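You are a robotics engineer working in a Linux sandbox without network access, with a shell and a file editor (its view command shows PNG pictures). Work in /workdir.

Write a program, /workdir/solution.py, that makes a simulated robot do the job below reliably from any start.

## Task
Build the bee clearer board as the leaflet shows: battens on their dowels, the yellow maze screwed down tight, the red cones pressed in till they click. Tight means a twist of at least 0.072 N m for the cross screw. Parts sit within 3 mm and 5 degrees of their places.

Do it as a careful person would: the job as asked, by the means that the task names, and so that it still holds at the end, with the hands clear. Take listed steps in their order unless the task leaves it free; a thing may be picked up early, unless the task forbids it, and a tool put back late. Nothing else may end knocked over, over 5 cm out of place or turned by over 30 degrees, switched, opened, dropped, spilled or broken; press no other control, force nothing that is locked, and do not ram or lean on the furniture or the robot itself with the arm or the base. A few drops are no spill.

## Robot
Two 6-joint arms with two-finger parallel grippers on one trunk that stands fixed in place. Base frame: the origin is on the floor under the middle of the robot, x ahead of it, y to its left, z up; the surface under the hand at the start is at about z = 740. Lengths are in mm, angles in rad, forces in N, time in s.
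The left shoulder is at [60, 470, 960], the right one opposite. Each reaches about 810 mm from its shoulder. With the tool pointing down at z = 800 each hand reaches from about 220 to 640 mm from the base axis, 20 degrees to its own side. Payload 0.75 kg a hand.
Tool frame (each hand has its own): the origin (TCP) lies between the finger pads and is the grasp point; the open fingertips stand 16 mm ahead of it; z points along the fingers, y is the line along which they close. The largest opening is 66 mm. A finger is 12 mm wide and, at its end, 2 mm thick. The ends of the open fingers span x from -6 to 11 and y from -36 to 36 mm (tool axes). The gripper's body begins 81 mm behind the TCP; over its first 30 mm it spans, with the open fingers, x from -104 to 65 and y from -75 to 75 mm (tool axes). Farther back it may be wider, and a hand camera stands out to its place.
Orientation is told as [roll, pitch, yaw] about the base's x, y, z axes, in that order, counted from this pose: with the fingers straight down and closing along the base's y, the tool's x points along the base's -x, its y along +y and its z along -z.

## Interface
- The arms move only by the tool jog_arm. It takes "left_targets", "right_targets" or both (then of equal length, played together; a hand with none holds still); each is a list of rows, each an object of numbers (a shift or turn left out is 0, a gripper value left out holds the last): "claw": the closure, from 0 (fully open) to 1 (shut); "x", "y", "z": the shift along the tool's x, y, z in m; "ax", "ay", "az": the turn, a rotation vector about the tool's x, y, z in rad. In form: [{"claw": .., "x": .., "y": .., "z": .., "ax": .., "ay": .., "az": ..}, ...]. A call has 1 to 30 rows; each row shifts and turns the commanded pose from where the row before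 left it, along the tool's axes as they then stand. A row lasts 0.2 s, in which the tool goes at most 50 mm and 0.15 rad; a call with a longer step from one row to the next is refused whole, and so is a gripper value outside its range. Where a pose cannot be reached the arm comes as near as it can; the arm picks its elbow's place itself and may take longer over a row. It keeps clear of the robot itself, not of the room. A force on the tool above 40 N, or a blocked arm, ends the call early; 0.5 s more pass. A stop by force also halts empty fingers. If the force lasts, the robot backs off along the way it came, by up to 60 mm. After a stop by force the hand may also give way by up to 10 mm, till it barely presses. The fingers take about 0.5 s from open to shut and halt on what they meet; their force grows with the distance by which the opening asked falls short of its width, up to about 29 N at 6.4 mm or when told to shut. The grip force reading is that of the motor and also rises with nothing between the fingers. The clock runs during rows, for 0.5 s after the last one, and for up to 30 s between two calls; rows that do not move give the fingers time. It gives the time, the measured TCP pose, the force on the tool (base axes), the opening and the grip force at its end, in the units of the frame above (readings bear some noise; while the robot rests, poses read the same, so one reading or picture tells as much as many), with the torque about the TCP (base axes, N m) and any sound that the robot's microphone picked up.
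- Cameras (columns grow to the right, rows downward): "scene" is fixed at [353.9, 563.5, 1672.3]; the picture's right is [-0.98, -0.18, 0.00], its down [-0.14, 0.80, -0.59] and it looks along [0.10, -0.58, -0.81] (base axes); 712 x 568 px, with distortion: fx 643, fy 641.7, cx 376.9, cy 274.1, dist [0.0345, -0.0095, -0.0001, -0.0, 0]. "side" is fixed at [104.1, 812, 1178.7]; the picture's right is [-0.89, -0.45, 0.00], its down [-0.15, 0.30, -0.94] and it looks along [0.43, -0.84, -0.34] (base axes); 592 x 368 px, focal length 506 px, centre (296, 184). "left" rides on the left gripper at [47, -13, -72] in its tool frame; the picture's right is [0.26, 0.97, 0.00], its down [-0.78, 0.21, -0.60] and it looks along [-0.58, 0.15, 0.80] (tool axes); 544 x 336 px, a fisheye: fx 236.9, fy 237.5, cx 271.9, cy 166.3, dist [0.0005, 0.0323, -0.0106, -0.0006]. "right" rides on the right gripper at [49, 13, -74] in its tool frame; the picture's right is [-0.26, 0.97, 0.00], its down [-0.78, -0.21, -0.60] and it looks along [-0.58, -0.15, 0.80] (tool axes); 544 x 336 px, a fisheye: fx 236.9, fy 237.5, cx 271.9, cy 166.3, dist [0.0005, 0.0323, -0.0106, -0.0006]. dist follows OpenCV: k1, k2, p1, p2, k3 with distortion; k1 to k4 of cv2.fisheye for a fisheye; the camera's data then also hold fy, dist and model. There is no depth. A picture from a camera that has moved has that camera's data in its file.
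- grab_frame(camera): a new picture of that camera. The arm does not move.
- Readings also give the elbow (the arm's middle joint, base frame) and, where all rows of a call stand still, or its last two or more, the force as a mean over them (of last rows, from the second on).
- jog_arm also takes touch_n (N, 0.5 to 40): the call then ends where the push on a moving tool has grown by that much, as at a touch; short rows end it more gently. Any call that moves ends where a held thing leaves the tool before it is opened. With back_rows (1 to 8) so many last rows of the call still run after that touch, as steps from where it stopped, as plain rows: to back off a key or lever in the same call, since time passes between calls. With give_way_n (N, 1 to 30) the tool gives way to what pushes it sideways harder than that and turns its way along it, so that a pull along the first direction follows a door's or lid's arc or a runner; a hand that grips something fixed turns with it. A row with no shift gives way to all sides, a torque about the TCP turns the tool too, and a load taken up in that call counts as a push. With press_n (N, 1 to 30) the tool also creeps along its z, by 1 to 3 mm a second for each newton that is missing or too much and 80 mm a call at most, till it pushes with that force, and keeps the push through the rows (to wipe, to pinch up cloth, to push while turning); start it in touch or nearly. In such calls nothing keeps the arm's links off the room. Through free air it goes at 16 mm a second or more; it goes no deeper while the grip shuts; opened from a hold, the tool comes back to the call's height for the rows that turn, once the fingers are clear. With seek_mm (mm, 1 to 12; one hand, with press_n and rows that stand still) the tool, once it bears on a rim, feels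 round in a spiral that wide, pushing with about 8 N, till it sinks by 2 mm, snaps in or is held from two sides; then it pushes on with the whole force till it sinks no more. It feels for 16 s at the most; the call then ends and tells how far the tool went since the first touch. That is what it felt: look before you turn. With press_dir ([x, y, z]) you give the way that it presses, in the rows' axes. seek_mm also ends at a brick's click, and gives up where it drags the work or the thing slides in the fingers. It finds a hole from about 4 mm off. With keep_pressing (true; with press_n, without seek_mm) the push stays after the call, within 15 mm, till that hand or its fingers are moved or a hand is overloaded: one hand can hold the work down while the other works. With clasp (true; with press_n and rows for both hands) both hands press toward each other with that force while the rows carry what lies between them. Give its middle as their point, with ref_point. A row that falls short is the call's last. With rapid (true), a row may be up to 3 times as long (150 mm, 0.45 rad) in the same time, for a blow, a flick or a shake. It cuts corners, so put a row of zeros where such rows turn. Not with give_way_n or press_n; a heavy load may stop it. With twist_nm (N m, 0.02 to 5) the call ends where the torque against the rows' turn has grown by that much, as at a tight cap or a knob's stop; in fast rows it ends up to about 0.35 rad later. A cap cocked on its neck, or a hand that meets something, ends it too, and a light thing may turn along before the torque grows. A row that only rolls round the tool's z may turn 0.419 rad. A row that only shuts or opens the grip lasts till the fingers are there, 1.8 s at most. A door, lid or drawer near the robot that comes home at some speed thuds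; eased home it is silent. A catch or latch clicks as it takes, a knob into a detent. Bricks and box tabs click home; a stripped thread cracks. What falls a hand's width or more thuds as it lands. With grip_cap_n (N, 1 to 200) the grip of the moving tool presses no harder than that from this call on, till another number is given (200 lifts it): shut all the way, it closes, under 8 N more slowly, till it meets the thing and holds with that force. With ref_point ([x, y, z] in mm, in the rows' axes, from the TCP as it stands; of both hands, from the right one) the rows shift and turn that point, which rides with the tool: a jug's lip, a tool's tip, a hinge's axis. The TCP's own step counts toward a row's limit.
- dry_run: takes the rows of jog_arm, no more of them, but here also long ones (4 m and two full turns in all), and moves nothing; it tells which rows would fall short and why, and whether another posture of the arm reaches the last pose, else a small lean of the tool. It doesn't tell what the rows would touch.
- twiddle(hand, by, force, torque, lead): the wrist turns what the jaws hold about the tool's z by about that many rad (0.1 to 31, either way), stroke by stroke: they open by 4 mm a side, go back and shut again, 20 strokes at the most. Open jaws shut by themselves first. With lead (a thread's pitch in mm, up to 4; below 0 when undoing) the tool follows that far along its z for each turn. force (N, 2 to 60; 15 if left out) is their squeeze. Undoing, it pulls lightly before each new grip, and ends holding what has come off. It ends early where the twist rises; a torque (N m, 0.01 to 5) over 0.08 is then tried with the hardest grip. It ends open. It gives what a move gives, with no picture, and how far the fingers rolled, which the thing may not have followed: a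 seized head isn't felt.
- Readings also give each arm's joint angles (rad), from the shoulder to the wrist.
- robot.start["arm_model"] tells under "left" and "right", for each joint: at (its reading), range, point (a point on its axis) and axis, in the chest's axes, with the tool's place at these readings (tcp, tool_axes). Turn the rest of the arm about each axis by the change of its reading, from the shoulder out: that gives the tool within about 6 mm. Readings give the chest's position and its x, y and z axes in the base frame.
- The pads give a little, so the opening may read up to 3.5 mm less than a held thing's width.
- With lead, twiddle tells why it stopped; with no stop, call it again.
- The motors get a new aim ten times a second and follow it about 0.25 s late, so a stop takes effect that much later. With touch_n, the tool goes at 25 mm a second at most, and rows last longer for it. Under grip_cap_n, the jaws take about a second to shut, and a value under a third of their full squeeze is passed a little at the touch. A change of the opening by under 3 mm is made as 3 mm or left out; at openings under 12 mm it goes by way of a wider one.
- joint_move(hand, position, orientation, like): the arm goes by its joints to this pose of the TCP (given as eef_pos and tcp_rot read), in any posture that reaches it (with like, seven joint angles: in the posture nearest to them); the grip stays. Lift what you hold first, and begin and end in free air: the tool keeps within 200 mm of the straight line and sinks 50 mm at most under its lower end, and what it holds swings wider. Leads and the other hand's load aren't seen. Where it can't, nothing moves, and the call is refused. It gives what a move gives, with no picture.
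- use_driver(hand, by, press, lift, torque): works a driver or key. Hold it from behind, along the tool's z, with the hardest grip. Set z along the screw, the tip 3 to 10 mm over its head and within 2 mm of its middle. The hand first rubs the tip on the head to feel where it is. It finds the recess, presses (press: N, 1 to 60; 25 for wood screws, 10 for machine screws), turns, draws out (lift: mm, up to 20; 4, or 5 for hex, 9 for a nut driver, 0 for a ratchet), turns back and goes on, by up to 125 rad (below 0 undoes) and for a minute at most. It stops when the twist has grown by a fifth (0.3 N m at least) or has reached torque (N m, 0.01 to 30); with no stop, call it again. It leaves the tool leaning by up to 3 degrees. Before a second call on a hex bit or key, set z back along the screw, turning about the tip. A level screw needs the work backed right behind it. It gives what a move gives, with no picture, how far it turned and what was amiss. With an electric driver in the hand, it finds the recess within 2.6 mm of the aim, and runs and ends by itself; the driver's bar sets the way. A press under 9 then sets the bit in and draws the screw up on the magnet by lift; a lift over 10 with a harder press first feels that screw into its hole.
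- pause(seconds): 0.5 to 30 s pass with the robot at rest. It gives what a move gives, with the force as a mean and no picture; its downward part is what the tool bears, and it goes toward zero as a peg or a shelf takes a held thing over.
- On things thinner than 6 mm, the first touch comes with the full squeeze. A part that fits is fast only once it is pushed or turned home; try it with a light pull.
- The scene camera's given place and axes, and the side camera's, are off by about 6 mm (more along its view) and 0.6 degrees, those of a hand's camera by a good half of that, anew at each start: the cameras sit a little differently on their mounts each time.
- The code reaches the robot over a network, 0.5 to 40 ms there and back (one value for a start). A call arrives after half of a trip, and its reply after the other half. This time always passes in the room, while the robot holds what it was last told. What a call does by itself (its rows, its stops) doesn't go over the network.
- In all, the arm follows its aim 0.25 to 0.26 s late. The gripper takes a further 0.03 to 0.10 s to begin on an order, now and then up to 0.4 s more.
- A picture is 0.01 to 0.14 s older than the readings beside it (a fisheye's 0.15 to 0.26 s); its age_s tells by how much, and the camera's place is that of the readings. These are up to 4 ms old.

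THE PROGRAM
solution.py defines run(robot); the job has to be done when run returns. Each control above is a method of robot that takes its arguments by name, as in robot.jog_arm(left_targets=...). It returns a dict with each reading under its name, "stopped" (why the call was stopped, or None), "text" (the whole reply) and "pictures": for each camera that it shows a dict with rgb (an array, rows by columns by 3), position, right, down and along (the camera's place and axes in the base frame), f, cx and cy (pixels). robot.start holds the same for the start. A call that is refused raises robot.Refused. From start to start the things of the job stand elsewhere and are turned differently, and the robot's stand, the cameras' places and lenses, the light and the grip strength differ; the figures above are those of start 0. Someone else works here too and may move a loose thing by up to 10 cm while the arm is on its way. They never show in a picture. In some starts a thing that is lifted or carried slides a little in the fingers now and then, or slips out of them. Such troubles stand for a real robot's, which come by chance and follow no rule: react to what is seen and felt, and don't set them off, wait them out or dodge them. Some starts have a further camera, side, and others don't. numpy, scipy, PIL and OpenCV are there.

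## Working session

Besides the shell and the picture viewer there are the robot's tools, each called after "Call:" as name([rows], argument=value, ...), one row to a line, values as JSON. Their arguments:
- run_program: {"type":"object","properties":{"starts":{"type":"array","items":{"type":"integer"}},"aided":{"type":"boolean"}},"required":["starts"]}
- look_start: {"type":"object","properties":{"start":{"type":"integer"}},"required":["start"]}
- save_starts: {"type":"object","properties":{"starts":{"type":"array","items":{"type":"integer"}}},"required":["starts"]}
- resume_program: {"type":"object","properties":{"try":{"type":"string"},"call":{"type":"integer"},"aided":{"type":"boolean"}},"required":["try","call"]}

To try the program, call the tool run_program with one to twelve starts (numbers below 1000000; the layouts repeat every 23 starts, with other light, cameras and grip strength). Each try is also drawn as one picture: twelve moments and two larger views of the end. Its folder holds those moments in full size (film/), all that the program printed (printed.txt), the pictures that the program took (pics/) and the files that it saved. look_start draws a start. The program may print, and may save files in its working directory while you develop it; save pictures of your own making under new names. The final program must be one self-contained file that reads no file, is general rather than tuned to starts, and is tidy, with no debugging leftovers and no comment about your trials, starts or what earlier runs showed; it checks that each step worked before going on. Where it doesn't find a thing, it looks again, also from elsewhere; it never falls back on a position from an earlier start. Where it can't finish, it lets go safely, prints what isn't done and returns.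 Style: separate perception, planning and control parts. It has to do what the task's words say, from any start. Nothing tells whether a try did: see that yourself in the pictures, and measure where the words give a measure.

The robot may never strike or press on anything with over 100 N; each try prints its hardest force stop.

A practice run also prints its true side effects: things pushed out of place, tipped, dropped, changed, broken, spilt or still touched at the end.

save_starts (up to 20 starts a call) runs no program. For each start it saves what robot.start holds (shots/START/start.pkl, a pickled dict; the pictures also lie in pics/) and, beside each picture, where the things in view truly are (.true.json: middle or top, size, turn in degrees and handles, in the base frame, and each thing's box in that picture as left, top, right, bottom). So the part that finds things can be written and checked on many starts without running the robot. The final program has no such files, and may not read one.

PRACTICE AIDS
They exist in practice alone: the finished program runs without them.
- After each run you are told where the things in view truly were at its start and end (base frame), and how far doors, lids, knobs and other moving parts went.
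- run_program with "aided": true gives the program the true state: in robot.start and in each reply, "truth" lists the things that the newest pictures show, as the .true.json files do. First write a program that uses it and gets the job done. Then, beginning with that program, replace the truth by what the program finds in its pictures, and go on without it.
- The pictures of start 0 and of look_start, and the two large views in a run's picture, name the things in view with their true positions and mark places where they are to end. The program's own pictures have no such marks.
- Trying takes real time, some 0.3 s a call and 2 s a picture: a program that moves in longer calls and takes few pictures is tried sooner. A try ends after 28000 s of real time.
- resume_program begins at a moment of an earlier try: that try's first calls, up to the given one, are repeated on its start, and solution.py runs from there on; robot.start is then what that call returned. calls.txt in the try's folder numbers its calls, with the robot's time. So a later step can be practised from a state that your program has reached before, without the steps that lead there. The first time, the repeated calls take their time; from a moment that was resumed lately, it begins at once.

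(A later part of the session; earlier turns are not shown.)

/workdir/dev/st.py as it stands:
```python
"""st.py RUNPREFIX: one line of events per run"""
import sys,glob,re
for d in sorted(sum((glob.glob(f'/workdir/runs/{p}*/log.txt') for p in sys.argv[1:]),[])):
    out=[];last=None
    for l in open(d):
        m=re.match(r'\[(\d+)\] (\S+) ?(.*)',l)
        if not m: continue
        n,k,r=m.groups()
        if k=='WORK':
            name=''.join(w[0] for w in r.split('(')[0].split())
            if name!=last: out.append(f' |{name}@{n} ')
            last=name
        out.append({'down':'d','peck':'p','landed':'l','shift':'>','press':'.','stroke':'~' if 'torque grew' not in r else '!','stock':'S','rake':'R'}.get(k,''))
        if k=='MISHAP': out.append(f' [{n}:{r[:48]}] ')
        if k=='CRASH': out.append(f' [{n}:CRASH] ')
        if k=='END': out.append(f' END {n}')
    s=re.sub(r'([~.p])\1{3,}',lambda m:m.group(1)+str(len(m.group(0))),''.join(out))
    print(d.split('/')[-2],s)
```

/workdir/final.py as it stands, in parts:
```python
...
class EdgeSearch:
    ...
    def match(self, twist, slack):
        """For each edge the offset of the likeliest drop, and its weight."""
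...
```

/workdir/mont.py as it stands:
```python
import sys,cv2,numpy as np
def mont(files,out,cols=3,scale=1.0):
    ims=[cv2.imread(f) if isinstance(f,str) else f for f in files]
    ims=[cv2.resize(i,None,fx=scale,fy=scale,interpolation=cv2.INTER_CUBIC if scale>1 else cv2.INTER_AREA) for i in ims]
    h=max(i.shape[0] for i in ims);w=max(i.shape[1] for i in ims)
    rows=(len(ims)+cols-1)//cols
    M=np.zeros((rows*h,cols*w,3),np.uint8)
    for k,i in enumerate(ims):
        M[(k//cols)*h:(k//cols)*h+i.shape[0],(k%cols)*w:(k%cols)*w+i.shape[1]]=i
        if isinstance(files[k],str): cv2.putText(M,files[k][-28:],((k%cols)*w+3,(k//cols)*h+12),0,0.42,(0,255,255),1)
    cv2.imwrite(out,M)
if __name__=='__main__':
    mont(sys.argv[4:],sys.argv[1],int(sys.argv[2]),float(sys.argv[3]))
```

Call:
run_program(starts=[92,93,96,97,98,100,101,102,108,113])

```text
start 92: the program ran to its end; ended at 1223 s after 712 calls; force stops 0; side effects: none; picture: runs/064_start92/film.png
truly, at the start (base frame, mm): clearer board middle [553.0, -135.0, 753.0], turned -91.0 degrees; long batten middle [347.0, -143.0, 749.0], turned -86.0 degrees; short batten middle [579.0, 189.0, 749.0], turned -12.0 degrees; long batten middle [403.0, -122.0, 749.0], turned -91.0 degrees; short batten middle [654.0, 297.0, 749.0], turned -173.0 degrees; escape maze middle [557.0, -446.0, 745.0], turned -1.0 degrees; escape cone middle [334.0, 197.0, 752.0], turned 156.0 degrees; escape cone middle [451.0, 293.0, 752.0], turned 133.0 degrees; escape cone middle [408.0, -451.0, 752.0], turned -42.0 degrees; escape cone middle [350.0, -530.0, 752.0], turned -74.0 degrees; stubby screwdriver middle [524.0, -548.0, 756.0], turned 31.0 degrees
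truly, at the end (base frame, mm): clearer board middle [389.0, -118.0, 753.0], turned -90.0 degrees; long batten middle [484.0, -118.0, 758.0], turned -90.0 degrees; short batten middle [388.0, 132.0, 758.0], turned 0.0 degrees; long batten middle [294.0, -119.0, 758.0], turned -90.0 degrees; short batten middle [390.0, -368.0, 758.0], turned 0.0 degrees; escape maze middle [389.0, -118.0, 754.0], turned 90.0 degrees; escape cone middle [426.0, 52.0, 769.0], turned -117.0 degrees; escape cone middle [350.0, 52.0, 769.0], turned 91.0 degrees; escape cone middle [427.0, -288.0, 769.0], turned -159.0 degrees; escape cone middle [351.0, -288.0, 769.0], turned 41.0 degrees; cross screw middle [389.0, -188.0, 753.0], turned -109.0 degrees; cross screw middle [389.0, -48.0, 754.0], turned 134.0 degrees; wing nut middle [476.0, 635.0, 862.0], turned -30.0 degrees; scrap tray middle [545.0, 450.0, 751.0], turned -90.0 degrees; stubby screwdriver middle [524.0, -548.0, 756.0], turned 31.0 degrees; roof board middle [505.0, 685.0, 845.0], turned -30.0 degrees
The board is built.

start 93: the program ran to its end; ended at 1417 s after 803 calls; force stops 0; side effects: none; picture: runs/064_start93/film.png
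truly, at the start (base frame, mm): clearer board middle [529.0, -199.0, 753.0], turned -90.0 degrees; long batten middle [285.0, -198.0, 749.0], turned -89.0 degrees; short batten middle [518.0, 97.0, 749.0], turned -3.0 degrees; long batten middle [363.0, -132.0, 749.0], turned -92.0 degrees; short batten middle [394.0, 252.0, 749.0], turned 13.0 degrees; escape maze middle [490.0, -505.0, 745.0], turned 0.0 degrees; escape cone middle [407.0, 174.0, 752.0], turned -38.0 degrees; escape cone middle [284.0, 114.0, 752.0], turned 133.0 degrees; escape cone middle [288.0, -565.0, 752.0], turned -94.0 degrees; escape cone middle [355.0, -526.0, 752.0], turned -176.0 degrees; cross screw middle [617.0, -508.0, 754.0], turned -90.0 degrees; cross screw middle [617.0, -552.0, 754.0], turned -90.0 degrees; stubby screwdriver middle [492.0, -575.0, 756.0], turned -4.0 degrees
truly, at the end (base frame, mm): clearer board middle [391.0, -120.0, 753.0], turned -90.0 degrees; long batten middle [486.0, -120.0, 758.0], turned -90.0 degrees; short batten middle [392.0, -370.0, 758.0], turned 0.0 degrees; long batten middle [296.0, -120.0, 758.0], turned -90.0 degrees; short batten middle [391.0, 130.0, 758.0], turned 0.0 degrees; escape maze middle [391.0, -120.0, 754.0], turned 90.0 degrees; escape cone middle [429.0, 50.0, 769.0], turned 121.0 degrees; escape cone middle [353.0, 50.0, 769.0], turned -46.0 degrees; escape cone middle [353.0, -290.0, 769.0], turned 40.0 degrees; escape cone middle [429.0, -290.0, 769.0], turned 40.0 degrees; cross screw middle [391.0, -190.0, 753.0], turned 123.0 degrees; cross screw middle [391.0, -50.0, 753.0], turned 54.0 degrees; wing nut middle [426.0, 585.0, 862.0], turned -30.0 degrees; scrap tray middle [495.0, 400.0, 751.0], turned -90.0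 degrees; roof board middle [455.0, 635.0, 845.0], turned -30.0 degrees; nest board middle [455.0, 635.0, 829.0], turned -30.0 degrees
Mishap: the short batten is not seen where it was.
The board is built.

start 96: the program ran to its end; ended at 1280 s after 768 calls; force stops 0; side effects: none; picture: runs/064_start96/film.png
truly, at the start (base frame, mm): clearer board middle [580.0, -128.0, 753.0], turned -97.0 degrees; long batten middle [339.0, -73.0, 749.0], turned -87.0 degrees; short batten middle [533.0, 211.0, 749.0], turned 16.0 degrees; long batten middle [411.0, -119.0, 749.0], turned -91.0 degrees; short batten middle [342.0, 356.0, 749.0], turned -91.0 degrees; escape maze middle [548.0, -462.0, 745.0], turned -3.0 degrees; escape cone middle [616.0, 329.0, 752.0], turned 141.0 degrees; escape cone middle [491.0, 317.0, 752.0], turned -115.0 degrees; escape cone middle [392.0, -426.0, 752.0], turned 5.0 degrees; escape cone middle [355.0, -545.0, 752.0], turned -149.0 degrees; stubby screwdriver middle [565.0, -542.0, 756.0], turned -19.0 degrees
truly, at the end (base frame, mm): clearer board middle [403.0, -100.0, 753.0], turned -92.0 degrees; long batten middle [498.0, -102.0, 758.0], turned -91.0 degrees; short batten middle [410.0, 150.0, 758.0], turned -1.0 degrees; long batten middle [308.0, -97.0, 758.0], turned -92.0 degrees; short batten middle [396.0, -350.0, 758.0], turned 178.0 degrees; escape maze middle [403.0, -100.0, 754.0], turned 88.0 degrees; escape cone middle [370.0, 71.0, 769.0], turned 28.0 degrees; escape cone middle [446.0, 69.0, 769.0], turned -171.0 degrees; escape cone middle [437.0, -271.0, 769.0], turned 142.0 degrees; escape cone middle [361.0, -269.0, 769.0], turned 64.0 degrees; cross screw middle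 [401.0, -170.0, 753.0], turned -145.0 degrees; cross screw middle [405.0, -30.0, 753.0], turned -111.0 degrees; wing nut middle [476.0, 635.0, 862.0], turned -30.0 degrees; scrap tray middle [545.0, 450.0, 751.0], turned -90.0 degrees; stubby screwdriver middle [565.0, -542.0, 756.0], turned -19.0 degrees; roof board middle [505.0, 685.0, 845.0], turned -30.0 degrees
The board is built.

start 97: the program ran to its end; ended at 1308 s after 785 calls; force stops 0; side effects: none; picture: runs/064_start97/film.png
truly, at the start (base frame, mm): clearer board middle [528.0, -142.0, 753.0], turned -91.0 degrees; long batten middle [282.0, -163.0, 749.0], turned -91.0 degrees; short batten middle [445.0, 167.0, 749.0], turned 176.0 degrees; long batten middle [348.0, -227.0, 749.0], turned -89.0 degrees; short batten middle [674.0, 258.0, 749.0], turned -4.0 degrees; escape maze middle [475.0, -459.0, 745.0], turned 0.0 degrees; escape cone middle [316.0, 293.0, 752.0], turned 67.0 degrees; escape cone middle [392.0, 287.0, 752.0], turned -160.0 degrees; escape cone middle [310.0, -535.0, 752.0], turned 147.0 degrees; escape cone middle [683.0, -419.0, 752.0], turned 94.0 degrees; stubby screwdriver middle [495.0, -558.0, 756.0], turned 6.0 degrees
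truly, at the end (base frame, mm): clearer board middle [378.0, -132.0, 753.0], turned -91.0 degrees; long batten middle [473.0, -134.0, 758.0], turned -91.0 degrees; short batten middle [383.0, 119.0, 758.0], turned 179.0 degrees; long batten middle [283.0, -129.0, 758.0], turned -91.0 degrees; short batten middle [373.0, -382.0, 758.0], turned 179.0 degrees; escape maze middle [378.0, -132.0, 754.0], turned 89.0 degrees; escape cone middle [344.0, 39.0, 769.0], turned 44.0 degrees; escape cone middle [420.0, 38.0, 769.0], turned -32.0 degrees; escape cone middle [412.0, -302.0, 769.0], turned 11.0 degrees; escape cone middle [336.0, -301.0, 769.0], turned 48.0 degrees; cross screw middle [377.0, -202.0, 753.0], turned -57.0 degrees; cross screw middle [380.0, -62.0, 753.0], turned 115.0 degrees; wing nut middle [426.0, 635.0, 862.0], turned -30.0 degrees; scrap tray middle [495.0, 450.0, 751.0], turned -90.0 degrees; stubby screwdriver middle [495.0, -558.0, 756.0], turned 6.0 degrees; roof board middle [455.0, 685.0, 845.0], turned -30.0 degrees
The board is built.

start 98: the program ran to its end; ended at 1432 s after 794 calls; force stops 1, the hardest at 42 N; side effects: none; picture: runs/064_start98/film.png
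truly, at the start (base frame, mm): clearer board middle [543.0, -186.0, 753.0], turned -94.0 degrees; long batten middle [265.0, -266.0, 749.0], turned -90.0 degrees; short batten middle [551.0, 134.0, 749.0], turned 6.0 degrees; long batten middle [336.0, -134.0, 749.0], turned -87.0 degrees; short batten middle [478.0, 244.0, 749.0], turned 144.0 degrees; escape maze middle [449.0, -516.0, 745.0], turned 3.0 degrees; escape cone middle [301.0, 307.0, 752.0], turned 61.0 degrees; escape cone middle [317.0, 180.0, 752.0], turned -146.0 degrees; escape cone middle [325.0, -495.0, 752.0], turned -9.0 degrees; escape cone middle [286.0, -607.0, 752.0], turned -106.0 degrees; stubby screwdriver middle [471.0, -590.0, 756.0], turned -1.0 degrees
truly, at the end (base frame, mm): clearer board middle [371.0, -139.0, 753.0], turned -89.0 degrees; long batten middle [466.0, -138.0, 758.0], turned -89.0 degrees; short batten middle [369.0, 111.0, 758.0], turned 0.0 degrees; long batten middle [276.0, -140.0, 758.0], turned -89.0 degrees; short batten middle [374.0, -389.0, 758.0], turned 1.0 degrees; escape maze middle [370.0, -139.0, 754.0], turned 91.0 degrees; escape cone middle [407.0, 31.0, 769.0], turned 17.0 degrees; escape cone middle [331.0, 30.0, 769.0], turned 133.0 degrees; escape cone middle [411.0, -309.0, 769.0], turned -99.0 degrees; escape cone middle [335.0, -310.0, 769.0], turned 179.0 degrees; cross screw middle [372.0, -209.0, 753.0], turned 44.0 degrees; cross screw middle [370.0, -69.0, 753.0], turned 84.0 degrees; scrap tray middle [495.0, 400.0, 751.0], turned -90.0 degrees; roof board middle [455.0, 635.0, 845.0], turned -30.0 degrees; nest board middle [455.0, 635.0, 829.0], turned -30.0 degrees; nest board middle [455.0, 635.0, 814.0], turned -30.0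 degrees
Mishap: the short batten is not seen where it was.
Mishap: stopped in row 4 (right hand): the force on the tool passed its limit at 42 N (the readings are from after the stop); the commanded pose is now the measured one.
The board is built.

start 100: the program ran to its end; ended at 1432 s after 845 calls; force stops 0; side effects: none; picture: runs/064_start100/film.png
truly, at the start (base frame, mm): clearer board middle [602.0, -91.0, 753.0], turned -87.0 degrees; long batten middle [395.0, -59.0, 749.0], turned -92.0 degrees; short batten middle [639.0, 233.0, 749.0], turned -1.0 degrees; long batten middle [447.0, -34.0, 749.0], turned -90.0 degrees; short batten middle [607.0, 273.0, 749.0], turned 0.0 degrees; escape maze middle [561.0, -416.0, 745.0], turned -3.0 degrees; escape cone middle [574.0, 334.0, 752.0], turned 128.0 degrees; escape cone middle [463.0, 347.0, 752.0], turned 142.0 degrees; escape cone middle [518.0, -549.0, 752.0], turned 170.0 degrees; escape cone middle [407.0, -518.0, 752.0], turned -115.0 degrees; stubby screwdriver middle [580.0, -490.0, 756.0], turned 0.0 degrees
truly, at the end (base frame, mm): clearer board middle [426.0, -9.0, 753.0], turned -91.0 degrees; long batten middle [521.0, -11.0, 758.0], turned -91.0 degrees; short batten middle [431.0, 241.0, 758.0], turned -1.0 degrees; long batten middle [331.0, -7.0, 758.0], turned -91.0 degrees; short batten middle [422.0, -259.0, 758.0], turned 179.0 degrees; escape maze middle [426.0, -9.0, 754.0], turned -91.0 degrees; escape cone middle [467.0, 160.0, 769.0], turned -72.0 degrees; escape cone middle [391.0, 162.0, 769.0], turned 64.0 degrees; escape cone middle [385.0, -178.0, 769.0], turned 37.0 degrees; escape cone middle [461.0, -180.0, 769.0], turned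 112.0 degrees; cross screw middle [425.0, -79.0, 753.0], turned -154.0 degrees; stubby screwdriver middle [580.0, -490.0, 756.0], turned 0.0 degrees; scrap tray middle [595.0, 500.0, 751.0], turned -90.0 degrees
The board is built.

start 101: the program ran to its end; ended at 1413 s after 825 calls; force stops 0; side effects: none; picture: runs/064_start101/film.png
truly, at the start (base frame, mm): clearer board middle [527.0, -192.0, 753.0], turned -91.0 degrees; long batten middle [279.0, -192.0, 749.0], turned -89.0 degrees; short batten middle [487.0, 112.0, 749.0], turned -1.0 degrees; long batten middle [349.0, -138.0, 749.0], turned -91.0 degrees; short batten middle [534.0, 198.0, 749.0], turned -165.0 degrees; escape maze middle [471.0, -509.0, 745.0], turned 2.0 degrees; escape cone middle [392.0, 188.0, 752.0], turned -91.0 degrees; escape cone middle [341.0, 307.0, 752.0], turned -71.0 degrees; escape cone middle [323.0, -623.0, 752.0], turned 77.0 degrees; escape cone middle [291.0, -533.0, 752.0], turned 134.0 degrees; stubby screwdriver middle [469.0, -590.0, 756.0], turned 10.0 degrees
truly, at the end (base frame, mm): clearer board middle [392.0, -119.0, 753.0], turned -93.0 degrees; long batten middle [487.0, -123.0, 758.0], turned -93.0 degrees; short batten middle [381.0, -368.0, 758.0], turned 177.0 degrees; long batten middle [297.0, -114.0, 758.0], turned -93.0 degrees; short batten middle [404.0, 131.0, 758.0], turned 177.0 degrees; escape maze middle [392.0, -119.0, 754.0], turned 87.0 degrees; escape cone middle [438.0, 49.0, 769.0], turned 32.0 degrees; escape cone middle [362.0, 53.0, 769.0], turned -48.0 degrees; escape cone middle [346.0, -287.0, 769.0], turned 170.0 degrees; escape cone middle [422.0, -290.0, 769.0], turned -106.0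 degrees; cross screw middle [389.0, -189.0, 753.0], turned -110.0 degrees; cross screw middle [395.0, -49.0, 753.0], turned -18.0 degrees; scrap tray middle [495.0, 400.0, 751.0], turned -90.0 degrees; stubby screwdriver middle [469.0, -590.0, 756.0], turned 10.0 degrees
Mishap: the cone is not seen where it was.
The board is built.

start 102: the program ran to its end; ended at 1407 s after 799 calls; force stops 0; side effects: none; picture: runs/064_start102/film.png
truly, at the start (base frame, mm): clearer board middle [528.0, -138.0, 753.0], turned -90.0 degrees; long batten middle [305.0, -205.0, 749.0], turned -91.0 degrees; short batten middle [510.0, 170.0, 749.0], turned -8.0 degrees; long batten middle [374.0, -87.0, 749.0], turned -90.0 degrees; short batten middle [492.0, 281.0, 749.0], turned -153.0 degrees; escape maze middle [695.0, -452.0, 745.0], turned -78.0 degrees; escape cone middle [339.0, 261.0, 752.0], turned -65.0 degrees; escape cone middle [314.0, 116.0, 752.0], turned 95.0 degrees; escape cone middle [291.0, -570.0, 752.0], turned 146.0 degrees; escape cone middle [390.0, -564.0, 752.0], turned -62.0 degrees; stubby screwdriver middle [467.0, -449.0, 756.0], turned 13.0 degrees
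truly, at the end (base frame, mm): clearer board middle [391.0, -119.0, 753.0], turned -92.0 degrees; long batten middle [486.0, -122.0, 758.0], turned -92.0 degrees; short batten middle [399.0, 131.0, 758.0], turned -2.0 degrees; long batten middle [296.0, -116.0, 758.0], turned -92.0 degrees; short batten middle [383.0, -369.0, 758.0], turned -2.0 degrees; escape maze middle [391.0, -119.0, 754.0], turned 88.0 degrees; escape cone middle [435.0, 50.0, 769.0], turned 137.0 degrees; escape cone middle [359.0, 52.0, 769.0], turned 170.0 degrees; escape cone middle [348.0, -288.0, 769.0], turned 12.0 degrees; escape cone middle [424.0, -290.0, 769.0], turned 112.0 degrees; cross screw middle [389.0, -189.0, 753.0], turned 26.0 degrees; cross screw middle [394.0, -49.0, 753.0], turned -6.0 degrees; stubby screwdriver middle [467.0, -449.0, 756.0], turned 13.0 degrees; wing nut middle [426.0, 635.0, 862.0], turned -30.0 degrees; scrap tray middle [495.0, 450.0, 751.0], turned -90.0 degrees; roof board middle [455.0, 685.0, 845.0], turned -30.0 degrees
The board is built.

start 108: the program ran to its end; ended at 1420 s after 816 calls; force stops 0; side effects: none; picture: runs/064_start108/film.png
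truly, at the start (base frame, mm): clearer board middle [539.0, -126.0, 753.0], turned -93.0 degrees; long batten middle [283.0, -146.0, 749.0], turned -91.0 degrees; short batten middle [545.0, 182.0, 749.0], turned 3.0 degrees; long batten middle [351.0, -60.0, 749.0], turned -91.0 degrees; short batten middle [526.0, 242.0, 749.0], turned -1.0 degrees; escape maze middle [749.0, -455.0, 745.0], turned -82.0 degrees; escape cone middle [544.0, 311.0, 752.0], turned -76.0 degrees; escape cone middle [319.0, 365.0, 752.0], turned 102.0 degrees; escape cone middle [521.0, -567.0, 752.0], turned -126.0 degrees; escape cone middle [295.0, -551.0, 752.0], turned -122.0 degrees; stubby screwdriver middle [477.0, -459.0, 756.0], turned -24.0 degrees
truly, at the end (base frame, mm): clearer board middle [388.0, -116.0, 753.0], turned -90.0 degrees; long batten middle [483.0, -116.0, 758.0], turned -90.0 degrees; short batten middle [388.0, 134.0, 758.0], turned 0.0 degrees; long batten middle [293.0, -116.0, 758.0], turned -90.0 degrees; short batten middle [388.0, -366.0, 758.0], turned -180.0 degrees; escape maze middle [388.0, -116.0, 754.0], turned -90.0 degrees; escape cone middle [426.0, 54.0, 769.0], turned 158.0 degrees; escape cone middle [350.0, 54.0, 769.0], turned -51.0 degrees; escape cone middle [350.0, -286.0, 769.0], turned 149.0 degrees; escape cone middle [426.0, -286.0, 769.0], turned 89.0 degrees; cross screw middle [388.0, -186.0, 753.0], turned -53.0 degrees; cross screw middle [388.0, -46.0, 753.0], turned 31.0 degrees; stubby screwdriver middle [484.0, -450.0, 756.0], turned 21.0 degrees; wing nut middle [426.0, 635.0, 862.0], turned -30.0 degrees; scrap tray middle [495.0, 450.0, 751.0], turned -90.0 degrees; roof board middle [455.0, 685.0, 845.0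], turned -30.0 degrees
The board is built.

start 113: the program ran to its end; ended at 1316 s after 770 calls; force stops 0; side effects: none; picture: runs/064_start113/film.png
truly, at the start (base frame, mm): clearer board middle [640.0, -91.0, 753.0], turned -91.0 degrees; long batten middle [393.0, -99.0, 749.0], turned -89.0 degrees; short batten middle [674.0, 237.0, 749.0], turned -18.0 degrees; long batten middle [475.0, -68.0, 749.0], turned -92.0 degrees; short batten middle [653.0, 331.0, 749.0], turned -6.0 degrees; escape maze middle [611.0, -412.0, 745.0], turned -10.0 degrees; escape cone middle [425.0, 392.0, 752.0], turned -170.0 degrees; escape cone middle [423.0, 292.0, 752.0], turned 132.0 degrees; escape cone middle [401.0, -450.0, 752.0], turned -94.0 degrees; escape cone middle [393.0, -519.0, 752.0], turned 151.0 degrees; stubby screwdriver middle [537.0, -501.0, 756.0], turned 16.0 degrees
truly, at the end (base frame, mm): clearer board middle [434.0, -30.0, 753.0], turned -93.0 degrees; long batten middle [529.0, -35.0, 758.0], turned -93.0 degrees; short batten middle [447.0, 220.0, 758.0], turned -3.0 degrees; long batten middle [339.0, -25.0, 758.0], turned -93.0 degrees; short batten middle [421.0, -279.0, 758.0], turned 177.0 degrees; escape maze middle [433.0, -29.0, 754.0], turned 87.0 degrees; escape cone middle [405.0, 142.0, 769.0], turned 43.0 degrees; escape cone middle [480.0, 138.0, 769.0], turned 21.0 degrees; escape cone middle [463.0, -201.0, 769.0], turned 56.0 degrees; escape cone middle [387.0, -197.0, 769.0], turned 34.0 degrees; cross screw middle [430.0, -100.0, 753.0], turned -154.0 degrees; cross screw middle [437.0, 40.0, 753.0], turned -42.0 degrees; stubby screwdriver middle [537.0, -501.0, 756.0], turned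 16.0 degrees; wing nut middle [526.0, 685.0, 862.0], turned -30.0 degrees; scrap tray middle [595.0, 500.0, 751.0], turned -90.0 degrees; roof board middle [555.0, 735.0, 845.0], turned -30.0 degrees
The board is built.
```

```bash
cd /workdir && python dev/st.py 064 && python dev/sp.py 064 | cut -c1-160 && grep -n "proud\|stroke\|WORK.*screw" runs/064_start92/log.txt | cut -c1-110 | head -60
```

```text
064_start100 S |nlb@45 pd>> |flb@128 pd |lsb@164 l |rsb@188 >l |m@231 pdpdpdpdpdpd |rs@301 pdd |ls@326 pdd~8!~15!~6 |c2@615 >>>pd.. |c1@684 >pd.. |c3@727 > |c4@746 >pd.. |c3@788 >pdpd. END 845
064_start101 S |nlb@45 pd>> |flb@130 pd |lsb@165 l |rsb@186 >l |m@220 pd |rs@246 pdd |ls@267 pdd~9!~14!~6 |c1@547 > |c2@563 >pd.. |c1@598 > |c3@610 > |c4@627 >pdpdpd.. |c1@689 >pd.. |c3@727 >> [747:the cone is not seen where it was] S>pd.. END 825
064_start102 S |nlb@49 pd>> |flb@131 pd |lsb@167 l |rsb@187 >l |m@224 RSpd |rs@282 pdd |ls@308 pdd~9!~14!~6 |c1@594 pd.. |c2@620 >>pdpd.. |c3@682 > |c4@706 >pd.. |c3@739 >>pd.. END 799
064_start108 S |nlb@46 pd> |flb@114 pdpd |lsb@158 l |rsb@181 >l |m@219 RSpd |rs@281 pdd |ls@308 p4dd~8!~14!~6 |c3@581 > |c4@599 >pd... |c1@636 >>pd.. |c2@687 >>pdpd.. |c3@745 >>pd... END 816
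064_start113 S |nlb@46 pd> |flb@114 pd |lsb@148 l |rsb@175 >l |m@208 pdpdpd |rs@253 ppdd |ls@287 pdd~9!~15!~6 |c1@575 > |c2@594 pdpd.. |c3@629 >> |c4@660 pd.. |c1@679 >pd.. |c3@719 >pd.. END 770
064_start92 S |nlb@45 pd> |flb@109 pd |lsb@146 l |rsb@168 >l |m@208 pd |rs@234 pdd |ls@257 p4dd~5!~14!~6 |c1@518 > |c2@534 pd.. |c3@559 > |c4@573 pd.. |c3@597 >>pd.4 |c1@652 >>pd.. END 712
064_start93 S |nlb@45 pd>>> |flb@140 pd |lsb@170 l |rsb@190 > [192:the short batten is not seen where it was] S>l |m@264 pd |rs@287 pdd |ls@310 pdd~9!~15!~6 |c1@588 > |c2@602 >pd.. |c3@636 >> |c4@665 pd.. |c1@691 > |c3@705 >>pd.. |c1@760 >pd.. END 803
064_start96 S |nlb@49 pd>> |flb@134 pd |lsb@170 l |rsb@193 >l |m@228 pd |rs@250 pdd |ls@279 p6dd~8!~14!~6 |c3@583 > |c4@597 pd.. |c2@617 >pdpd... |c3@667 >>pd. |c1@722 >pd.. END 768
064_start97 S |nlb@45 pd> |flb@111 pd |lsb@146 l |rsb@170 >l |m@210 pd |rs@234 pppdd |ls@269 pdd~8!~14!~6 |c2@543 >>pdpdpd.. |c1@614 >pdpdpd.. |c3@679 >> |c4@710 pd.. |c3@734 >pd... END 785
064_start98 S |nlb@45 pdpd> [98:the short batten is not seen where it was] S>> [168:stopped in row 4 (right hand): the force on the ] S |flb@218 pd |lsb@253 l |rsb@278 >l |m@312 pd |rs@338 pdd |ls@358 pdd~4!~!~12!~6 |c4@582 >pd. |c1@616 >>pd.. |c2@669 >>pdpd.. |c3@729 >>pd. END 794
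064 100 307 lean 27 draw [-0.17  0.51 -0.13] 7.80 blk 1.00 w0.97 | 0.99 31 w0.95 (-0.2 0.1 -0.2 -49 -59.6 4.3) p 1
064 100 332 lean 27 draw [-1.47  0.23 -0.06] 7.80 blk 1.00 w0.97 | 0.98 30 w0.92 (0.4 -0.6 -0.2 7.2 -27.2 -10.6) p 1
064 101 252 lean 3. draw [-0.22  0.01  0.21] 7.90 blk 1.00 w0.96 | 0.98 25 w0.94 (0.2 -0.9 0.2 -9.2 -4.1 -0.4) p 1
064 101 273 lean 3. draw [ 0.63 -1.   -0.47] 7.90 blk 0.92 w0.61 | 0.89 17 w0.76 (0.1 -0.3 -0.1 91.5 -26.4 0.0) p 1
064 102 289 lean 3. draw [-0.2   0.1  -0.09] 7.90 blk 0.97 w0.84 | 0.99 19 w0.92 (0.1 -0.2 -0.1 24 31.1 0.5) p 1
064 102 318 lean 3. draw [-0.01 -0.3  -0.1 ] 8.10 blk 0.93 w0.68 | 0.93 21 w0.82 (1.1 0.3 -0.1 23.9 24.5 -1.1) p 1
064 108 290 lean 0. draw [ 0.07  0.42 -0.17] 7.90 blk 1.00 w0.97 | 0.97 21 w0.86 (0.6 -0.5 0.1 -19.5 1.3 0.0) p 1
064 108 314 lean 0. draw [-0.84 -0.16  0.07] 7.70 blk 1.00 w0.96 | 0.94 15 w0.87 (-0.3 0.1 -0 31.7 24.8 -0.2) p 4
064 113 262 lean 27 draw [0.14 0.4  0.05] 7.80 blk 1.00 w0.97 | 1.00 24 w0.95 (-2.1 2 -1.7 -43.1 -36.1 -2.5) p 2
064 113 293 lean 27 draw [-0.22  0.01  0.  ] 8.10 blk 0.93 w0.67 | 0.92 19 w0.71 (0.1 -0.5 -0.2 -2.4 -5.9 -3.3) p 1
064 92 240 lean 11 draw [-0.77  0.24  0.18] 7.90 blk 1.00 w0.97 | 1.00 25 w0.95 (-0.2 -0.3 0 -7.5 -5.2 -1.6) p 1
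064 92 265 lean 15 draw [-0.24  0.07 -0.14] 7.80 blk 0.94 w0.74 | 0.95 22 w0.88 (1 -1.1 0.7 18.5 2.3 3.3) p 4
064 93 293 lean 3. draw [-0.57  1.05 -0.32] 8.10 blk 0.98 w0.88 | 0.96 24 w0.91 (-0.3 -0.6 0.2 19.4 18.2 -0.5) p 1
064 93 319 lean 3. draw [-0.21 -0.35 -0.01] 8.10 blk 0.98 w0.88 | 0.94 18 w0.86 (-0.3 -0.2 -0 39.8 40.8 0.2) p 1
064 96 259 lean 11 draw [-1.17 -0.31 -0.09] 7.70 blk 1.00 w0.97 | 0.98 28 w0.94 (-2.8 0.8 -0.7 23.1 -51.8 7.4) p 1
064 96 286 lean 15 draw [ 1.07 -0.38 -0.41] 7.70 blk 0.94 w0.74 | 0.99 28 w0.94 (0.5 -0.4 0.3 0.5 -22 1.6) p 6
064 97 243 lean 0. draw [0.13 1.11 0.09] 7.80 blk 1.00 w0.95 | 0.95 15 w0.85 (-0.2 -0.1 0 20.5 12 0.1) p 3
064 97 277 lean 0. draw [ 0.14 -0.33  0.  ] 7.80 blk 0.95 w0.71 | 1.00 15 w0.91 (-0 -0 -0 24.8 7.5 0.1) p 1
064 98 344 lean 3. draw [ 0.16 -0.82  0.16] 7.90 blk 0.97 w0.84 | 1.00 22 w0.95 (1.3 -0.4 -0.2 24 32.9 -0.2) p 1
064 98 365 lean 7. draw [ 0.52 -0.46 -0.16] 7.90 blk 0.95 w0.71 | 0.99 25 w0.94 (1.2 0.1 -0.3 21.5 47.9 -1.4) p 1
205:[234] WORK right screw (666.8 -462.7 759.5)
220:[257] WORK left screw (666.7 -506.7 759.4)
253:[307] proud 5.13 5.00
256:[312] stroke 4.99 7.90 
259:[317] stroke 4.99 7.80 
262:[323] stroke 4.99 7.80 
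266:[328] proud 3.01 3.09
269:[335] stroke 4.99 7.90 
272:[341] stroke 4.99 7.80 
275:[348] stroke 1.23 7.80 stopped in row 4 (right hand): the torque grew by the amount asked; th
279:[352] proud 0.82 0.00
282:[357] stroke 1.18 7.80 
285:[365] stroke 1.18 7.80 
289:[369] proud 0.48 0.00
292:[375] stroke 1.19 7.70 
295:[382] stroke 1.19 7.80 
299:[386] proud 0.34 0.00
302:[393] stroke 1.18 7.60 
305:[400] stroke 1.18 7.80 
311:[406] proud 5.79 5.00
314:[410] stroke 4.99 7.90 
317:[415] stroke 4.99 7.80 
320:[420] stroke 4.98 7.80 
324:[425] proud 3.58 3.09
327:[432] stroke 4.99 7.90 
330:[438] stroke 4.98 7.80 
333:[443] stroke 5.00 7.80 
337:[448] proud 1.78 1.18
340:[455] stroke 4.99 7.60 
343:[463] stroke 2.39 7.50 
346:[469] stroke 0.96 7.30 stopped in row 3 (right hand): the torque grew by the amount asked; th
350:[473] proud 0.40 0.00
353:[478] stroke 1.18 7.40 
356:[486] stroke 1.18 7.30 
360:[490] proud 0.14 0.00
363:[495] stroke 1.18 7.70 
366:[503] stroke 1.17 7.40 
370:[507] proud 0.15 0.00
373:[511] stroke 1.18 7.40 
376:[516] stroke 1.18 7.40 
```

```bash
cd /workdir && cat > dev/sk.py <<'E'
"""strokes per screw"""
import sys,glob,re
for d in sorted(sum((glob.glob(f'/workdir/runs/{p}*/log.txt') for p in sys.argv[1:]),[])):
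    cur=None;out=[]
    for l in open(d):
        m=re.match(r'\[(\d+)\] (\S+) ?(.*)',l)
        if not m: continue
        n,k,r=m.groups()
        if k=='CK': cur=None
        if k in('stroke','proud') and cur is None: cur={'tot':0,'s':[],'last':[]};out.append(cur)
        if k=='stroke':
            a=float(r.split()[0]);cur['tot']+=a
            if 'torque grew' in r: cur['s'].append('!%.1f'%cur['tot'])
        if k=='proud': cur['s'].append('%.1f'%float(r.split()[0]))
    print(d.split('/')[-2][9:].ljust(4),' || '.join((' '.join(c['s'])+' =%.0f'%c['tot']).ljust(46) for c in out))
E
python dev/sk.py 061 063 064
```

```text
80   5.5 3.5 1.2 !38.6 0.3 0.2 0.3 =46              || 4.7 2.8 0.8 0.0 0.1 0.3 0.4 0.4 =54           
82   4.6 2.7 !23.4 1.9 !32.2 1.4 1.6 0.9 =39        || 4.5 2.7 0.5 !38.3 1.1 1.1 1.1 =45             
83   4.5 2.4 0.4 -0.5 !42.2 0.1 0.2 0.3 =49         || 5.9 4.3 2.2 !38.2 -0.3 -0.2 -0.2 =45          
84   5.2 3.8 1.9 0.1 !42.9 -0.3 -0.6 -0.6 =50       || 4.4 2.5 1.7 0.8 !38.5 0.8 0.9 0.9 =46         
86   
87   5.5 3.6 2.1 !38.2 0.8 1.0 0.9 =45              || 6.1 4.1 2.0 !38.6 0.3 0.2 0.1 =46             
89   5.3 3.4 1.3 0.8 !38.3 0.3 0.2 -0.1 =45         || 5.3 3.1 0.8 !38.5 0.1 0.3 -0.0 =46            
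91   5.0 4.4 3.4 3.0 !33.8 0.5 0.2 0.0 =41          || 4.6 3.0 0.8 !38.8 0.3 -0.0 0.2 =46            
109  5.5 3.6 2.5 !39.1 0.3 0.2 1.1 =46              || 5.6 4.1 2.3 !38.4 0.3 0.0 -0.2 =45            
70   
71   4.9 2.9 0.9 !38.8 -0.5 -0.5 -0.2 =46           || 4.8 3.2 1.4 !38.5 0.8 0.6 0.8 =46             
72   6.6 4.8 1.1 -0.2 !43.2 0.0 0.1 0.2 =50         || 4.8 2.9 1.7 -0.0 !40.5 -0.1 -0.0 -0.1 =48     
76   5.7 3.8 1.2 !39.1 0.8 0.7 0.8 =46              || 5.2 3.3 1.3 !38.4 0.6 0.3 0.3 =45             
81   5.7 3.8 1.7 1.0 !38.6 0.8 0.9 0.9 =46          || 6.0 4.2 1.9 !38.5 0.2 -0.1 -0.0 =46           
85   5.9 3.6 1.6 -0.3 !40.4 0.4 0.2 0.4 =47         || 4.9 3.1 1.6 0.3 !39.5 0.2 -0.0 0.2 =47        
88   4.8 3.1 2.0 !38.4 0.4 0.6 0.4 =45              || 5.8 4.1 2.0 !39.2 -0.1 -0.1 -0.2 =46          
100  5.6 3.4 1.2 !39.3 0.3 0.8 0.6 =46              || 5.0 2.6 0.7 0.7 !40.3 0.8 0.8 0.8 =47         
101  6.0 4.2 2.0 0.2 !42.1 0.4 0.2 0.5 =49          || 4.8 2.6 1.0 !39.2 0.7 0.5 0.6 =46             
102  5.5 3.8 0.7 -0.5 !39.8 -0.5 -0.1 -0.3 =47      || 4.8 3.0 1.0 !38.3 0.0 -0.4 -0.2 =45           
108  6.2 3.5 1.6 !39.7 0.0 0.2 0.1 =47              || 5.4 3.8 1.8 !38.2 -0.6 -0.6 -0.4 =45          
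113  4.9 2.9 1.3 -0.3 !40.4 0.3 0.6 0.5 =48         || 4.7 2.3 0.3 -0.4 !40.9 -0.2 0.3 0.2 =48       
92   5.1 3.0 !26.2 0.8 0.5 0.3 =33                  || 5.8 3.6 1.8 !38.3 0.4 0.1 0.1 =45             
93   5.0 3.0 0.8 -0.0 !40.7 0.7 0.4 0.4 =48         || 6.0 4.3 1.9 0.1 !40.6 0.1 -0.1 0.1 =48        
96   6.1 3.9 1.6 !38.5 -0.3 -0.3 -0.2 =46           || 4.3 2.5 0.3 !38.9 0.5 0.3 -0.2 =46            
97   5.2 3.0 0.6 !38.7 0.7 0.8 1.0 =46              || 5.1 3.0 1.4 !38.4 0.5 0.9 0.3 =45             
98   5.7 3.6 !24.9 2.6 !33.6 0.7 1.1 -0.3 =41       || 5.8 3.5 2.3 !33.2 -0.1 0.0 -0.3 =40           
```

```bash
cd /workdir && grep -n "stroke" runs/061_start91/log.txt | cut -c1-120 | head -12; sed -n '/^\[9[0-9]\]/,/^\[218\]/p' runs/064_start98/log.txt | grep -v "find \|travel" | cut -c1-210 | head -60
```

```text
317:[367] stroke 4.99 7.80 
320:[375] stroke 0.79 0.00 stopped in row 3 (right hand): the held thing left the tool; the comma
329:[389] stroke 5.00 7.80 
336:[398] stroke 4.99 7.80 
339:[406] stroke 4.99 7.80 
342:[414] stroke 4.99 7.20 
349:[423] stroke 4.99 7.80 
352:[429] stroke 3.07 7.80 stopped in row 9 (right hand): the torque grew by the amount asked; th
359:[438] stroke 1.18 7.80 
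362:[444] stroke 1.18 7.50 
369:[455] stroke 1.18 7.50 
372:[461] stroke 1.17 7.70 
[91] board #36 1.00 114 w0.98 (0.9 -1.4 -0.3 0.5 1.9 0.9)
[91] long batten #37 1.00 60 w0.94 (0.1 -0.2 -0.2 -1.0 -0.5 -0.9)
[91] sits long batten (0.3)
[94] board #38 0.92 104 w0.90 (0.1 0.8 0.1 0.9 0.9 2.2)
[94] long batten #39 0.94 56 w0.73 (0.0 -0.1 0.0 0.2 -1.0 0.0)
[94] sits long batten (0.1)
[95] CK t=145 cpu=23 wall=192
[95] place (381.0 -128.0) 3.77
[95] shift short batten left 0.90 (608.0 203.0 740.0) 0.00
[98] short batten #40 0.77 77 w0.00 (-0.2 1.9 -0.9 2.5 -0.3 -3.6)
[98] short batten #41 0.77 77 w0.00 (-0.1 1.9 -0.9 2.5 -0.4 -3.6)
[98] MISHAP the short batten is not seen where it was
[101] CK t=161 cpu=28 wall=207
[104] board #42 0.99 125 w0.98 (-0.3 0.2 0.5 -0.6 -0.7 -1.7)
[106] board #43 0.97 157 w0.94 (0.5 0.6 -0.1 0.6 -0.0 1.1)
[108] board #44 1.00 147 w0.98 (-0.3 0.1 -0.1 -0.4 -0.5 0.5)
[110] board #45 0.99 110 w0.97 (-0.7 0.2 0.1 0.5 -1.1 -1.0)
[112] board #46 1.00 77 w0.98 (0.2 -0.8 0.2 -0.0 0.1 -2.1)
[114] board #47 1.00 102 w0.98 (0.0 -0.0 -0.4 0.6 1.0 0.3)
[117] board #48 0.93 137 w0.88 (-1.9 -0.7 -1.9 -3.2 3.7 4.2)
[119] board #49 0.96 173 w0.93 (0.3 -0.5 -0.2 -0.1 0.8 0.0)
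[121] board #50 0.86 124 w0.79 (-0.5 0.1 0.7 -0.1 -4.8 2.6)
[123] board #51 0.00 0 w0.00 (0.0 0.0 0.0 0.0 0.0 0.0)
[123] board #52 0.00 0 w0.00 (0.0 0.0 0.0 0.0 0.0 0.0)
[125] board #53 0.91 39 w0.84 (-18.8 1.9 -0.3 -0.4 0.5 1.8)
[127] board #54 0.36 26 w0.01 (-0.3 0.0 -0.2 -0.3 0.4 -2.2)
[127] board #55 0.92 70 w0.90 (17.8 -1.4 0.7 0.8 -1.9 -6.2)
[128] stock #56 248.00 -661.00 board (547.7 -186.7) long  (453.0 -179.5) screw (623.4 -532.5) screw (623.3 -510.5) screw (623.5 -554.5) long  (272.0 -267.9) short (482.6 243.3) short (498.1 127.2) maze (455.8 -
[128] CK t=201 cpu=44 wall=261
[128] place (381.0 -128.0) 3.77
[128] shift short batten left 0.86 (428.0 221.0 740.0) 0.00
[130] short batten #57 1.00 109 w0.94 (-0.1 0.7 -0.6 2.4 -2.2 -0.4)
[133] reached (-0.0 0.6 0.6 -2.9 -2.8 4.0)
[134] shut 18.80 33.40
[137] short batten #58 1.00 83 w0.95 (0.3 0.0 1.2 1.5 2.9 6.3)
[139] put (-0.9 -0.6 -0.0 -2.2 4.8 2.7)
[141] CK t=238 cpu=48 wall=288
[141] place (381.0 -128.0) 2.27
[141] shift long batten left right 9.61 (492.9 -182.5 749.0) 0.00
[144] long batten #59 1.00 128 w0.97 (-1.5 -0.1 1.7 -1.4 -0.7 -1.5)
[145] long batten #60 0.99 157 w0.00 (2.9 -0.0 -1.2 -5.8 -1.8 -4.4)
[148] reached (0.1 -0.7 0.5 -3.3 -1.9 0.7) (-0.2 -1.0 -0.6 4.1 4.7 -6.6)
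[149] shut 19.10 19.10 32.40 32.70
[154] long batten #61 0.88 81 w0.85 (-1.5 -2.2 -1.4 8.4 2.0 -5.6)
[155] long batten #62 0.87 94 w0.00 (1.2 1.1 -3.2 -0.1 -8.9 -6.3)
[155] long batten #63 0.89 98 w0.00 (2.0 12.7 -2.8 16.0 1.7 -3.5)
[157] put (0.9 0.0 0.2 -3.7 -4.8 -1.7)
[159] CK t=274 cpu=58 wall=336
[159] place (381.0 -128.0) 2.27
[162] board #64 0.98 247 w0.97 (5.6 2.2 0.4 0.4 -0.8 29.8)
[163] board #65 0.95 150 w0.92 (2.4 -1.2 -0.4 -1.7 0.9 -0.2)
[168] MISHAP stopped in row 4 (right hand): the force on the tool passed its limit at 42 N (the readings are from after the stop); the commanded pose is now the measured one
[172] CK t=293 cpu=61 wall=366
[176] board #66 1.00 127 w0.99 (0.0 -0.2 -0.3 0.3 0.5 2.2)
[178] board #67 1.00 162 w0.99 (1.3 -1.5 2.0 -4.7 -3.4 1.6)
[180] board #68 0.77 99 w0.72 (-0.3 1.6 -0.0 -0.6 -1.4 3.8)
[182] board #69 0.97 87 w0.95 (-0.5 -0.3 0.4 0.2 -1.2 -0.9)
[184] board #70 1.00 58 w0.98 (-0.1 -0.3 0.1 -0.0 -0.2 -0.7)
[186] board #71 1.00 63 w0.97 (-0.4 0.4 -0.3 0.5 0.6 -0.2)
[189] board #72 0.91 164 w0.88 (0.2 -0.4 -0.0 0.0 0.4 -0.4)
```

```bash
cd /workdir && sed -n '/^\[219\]/,/^\[281\]/p' runs/064_start108/log.txt | grep -v "find \|travel" | cut -c1-260 | head -30; cat dev/m.sh dev/l.sh
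```

```text
[219] CK t=364 cpu=45 wall=421
[219] WORK maze (737.2 -466.5 739.9)
[219] rake 7.46
[221] maze #74 0.99 192 w0.98 (2.3 -0.3 0.2 -4.5 4.0 1.4)
[225] CK t=381 cpu=48 wall=441
[228] board #75 0.97 205 w0.94 (1.7 -0.2 1.2 0.1 -3.6 1.5)
[230] board #76 1.00 222 w0.98 (1.1 -0.9 0.7 -1.6 -1.4 -2.5)
[232] board #77 0.97 236 w0.95 (-0.0 0.7 0.0 0.6 -1.6 2.1)
[234] board #78 0.95 91 w0.88 (1.1 0.4 -0.1 0.3 -1.5 0.4)
[236] board #79 0.97 92 w0.89 (0.2 -0.4 0.7 -1.0 -0.3 -1.3)
[238] board #80 0.98 84 w0.88 (0.6 0.6 0.5 -0.3 -0.1 0.9)
[241] board #81 0.96 133 w0.90 (-0.5 -0.2 0.1 -0.8 -1.5 -0.2)
[243] board #82 0.94 198 w0.92 (-0.1 0.5 0.2 2.7 0.0 1.8)
[245] board #83 0.97 309 w0.96 (-0.2 0.3 -0.0 -3.7 -4.6 2.4)
[247] board #84 1.00 24 w0.00 (-1.1 0.3 -0.4 -0.3 1.5 0.5)
[247] board #85 1.00 24 w0.00 (-1.2 0.0 -0.0 -0.0 0.0 0.3)
[249] board #86 0.92 77 w0.90 (-0.4 -0.4 -0.4 -1.2 0.1 0.6)
[251] board #87 0.97 33 w0.62 (1.6 0.6 0.2 0.6 -0.4 -3.1)
[252] stock #88 239.00 -619.00 board (389.2 -114.5) long  (484.2 -114.9) long  (294.2 -114.2) short (388.3 -364.5) short (390.0 135.5) screw (607.8 -490.7) screw (608.1 -468.7) screw (607.5 -512.7) maze (698.4 -479.4) cone (513.2 -556.6) cone (543.8 322.8) con
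[252] CK t=422 cpu=63 wall=507
[252] WORK maze (698.4 -479.4 739.7)
[252] fit right 4.12 19.98
[254] maze #89 1.00 170 w0.99 (-0.2 -1.8 1.5 -3.3 -3.7 1.4)
[260] reached (0.3 0.3 2.6 2.8 -3.3 -3.7)
[261] shut 54.70 31.70
[265] maze #90 1.00 164 w0.99 (0.0 -0.2 2.6 -4.4 -7.5 0.1)
[265] board #91 1.00 197 w0.98 (-0.7 -1.4 1.3 1.9 1.0 -3.0)
[267] maze #92 1.00 164 w0.99 (-0.0 -0.0 0.0 0.3 1.0 0.1)
[267] board #93 1.00 171 w0.97 (-0.8 -0.2 0.1 0.4 3.2 1.2)
[274] peck (0.4 1.3 0.0 0.5 1.4 0.0) (1.3 1.3 0.6 1.4 1.3 0.3)
#!/bin/bash
# m.sh run cols scale k1 k2 ... : montage of noted pictures
r=$1;c=$2;s=$3;shift 3;f=""
for k in "$@"; do f="$f $(ls /workdir/runs/$r*/v/$(printf %03d $k)*.jpg | head -1)"; done
python /workdir/mont.py /workdir/v/a.png $c $s $f
#!/bin/bash
# l.sh run from to [exclude regex]
awk -v a=$2 -v b=$3 '{n=substr($1,2)+0; if(n>=a&&n<=b) print}' /workdir/runs/$1/log.txt | grep -Ev "^\[[0-9]*\] (travel|find |two|stock${4:+|$4})" | cut -c1-170
```

```bash
cd /workdir && dev/m.sh 064_start98 3 1 56 59 60 61 62 63 64 65 66 && dev/l.sh 064_start98 189 218 | head -30
```

```text
[189] board #72 0.91 164 w0.88 (0.2 -0.4 -0.0 0.0 0.4 -0.4)
[191] board #73 0.86 239 w0.85 (-0.0 -0.6 -0.2 -0.4 2.5 -3.0)
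[193] board #74 0.57 93 w0.53 (-0.8 0.2 -0.1 0.1 -1.5 2.4)
[195] board #75 0.95 17 w0.89 (0.6 0.2 0.9 0.4 -2.1 0.2)
[195] board #76 0.97 17 w0.89 (2.6 0.3 0.1 0.1 -0.2 0.1)
[197] board #77 0.74 50 w0.58 (14.5 -0.5 0.2 0.9 -0.1 -36.5)
[199] board #78 0.20 17 w0.00 (-0.9 1.7 0.3 0.9 -0.2 6.3)
[199] board #79 1.00 85 w0.99 (-15.2 1.5 -0.3 -0.6 0.5 37.4)
[200] CK t=338 cpu=78 wall=424
[200] place (381.0 -128.0) 2.28
[203] board #81 0.98 178 w0.97 (0.6 -0.1 0.4 0.1 0.8 -3.9)
[204] board #82 0.99 168 w0.96 (0.7 -0.3 -0.8 -2.4 -0.7 -0.5)
[211] reached (-0.1 -0.5 0.6 -1.9 1.0 -3.5) (1.4 -0.5 2.5 9.1 -3.6 -5.0)
[212] shut 19.10 19.10 32.70 33.30
[216] board #83 0.96 176 w0.93 (5.7 -3.4 1.2 0.2 0.0 5.0)
[217] board #84 0.93 166 w0.77 (1.3 1.6 -0.8 -2.5 -0.2 -1.6)
[218] CK t=383 cpu=82 wall=494
[218] WORK far long batten (329.0 -132.0 747.9)
[218] fit left right 8.81 10.13 10.13
```

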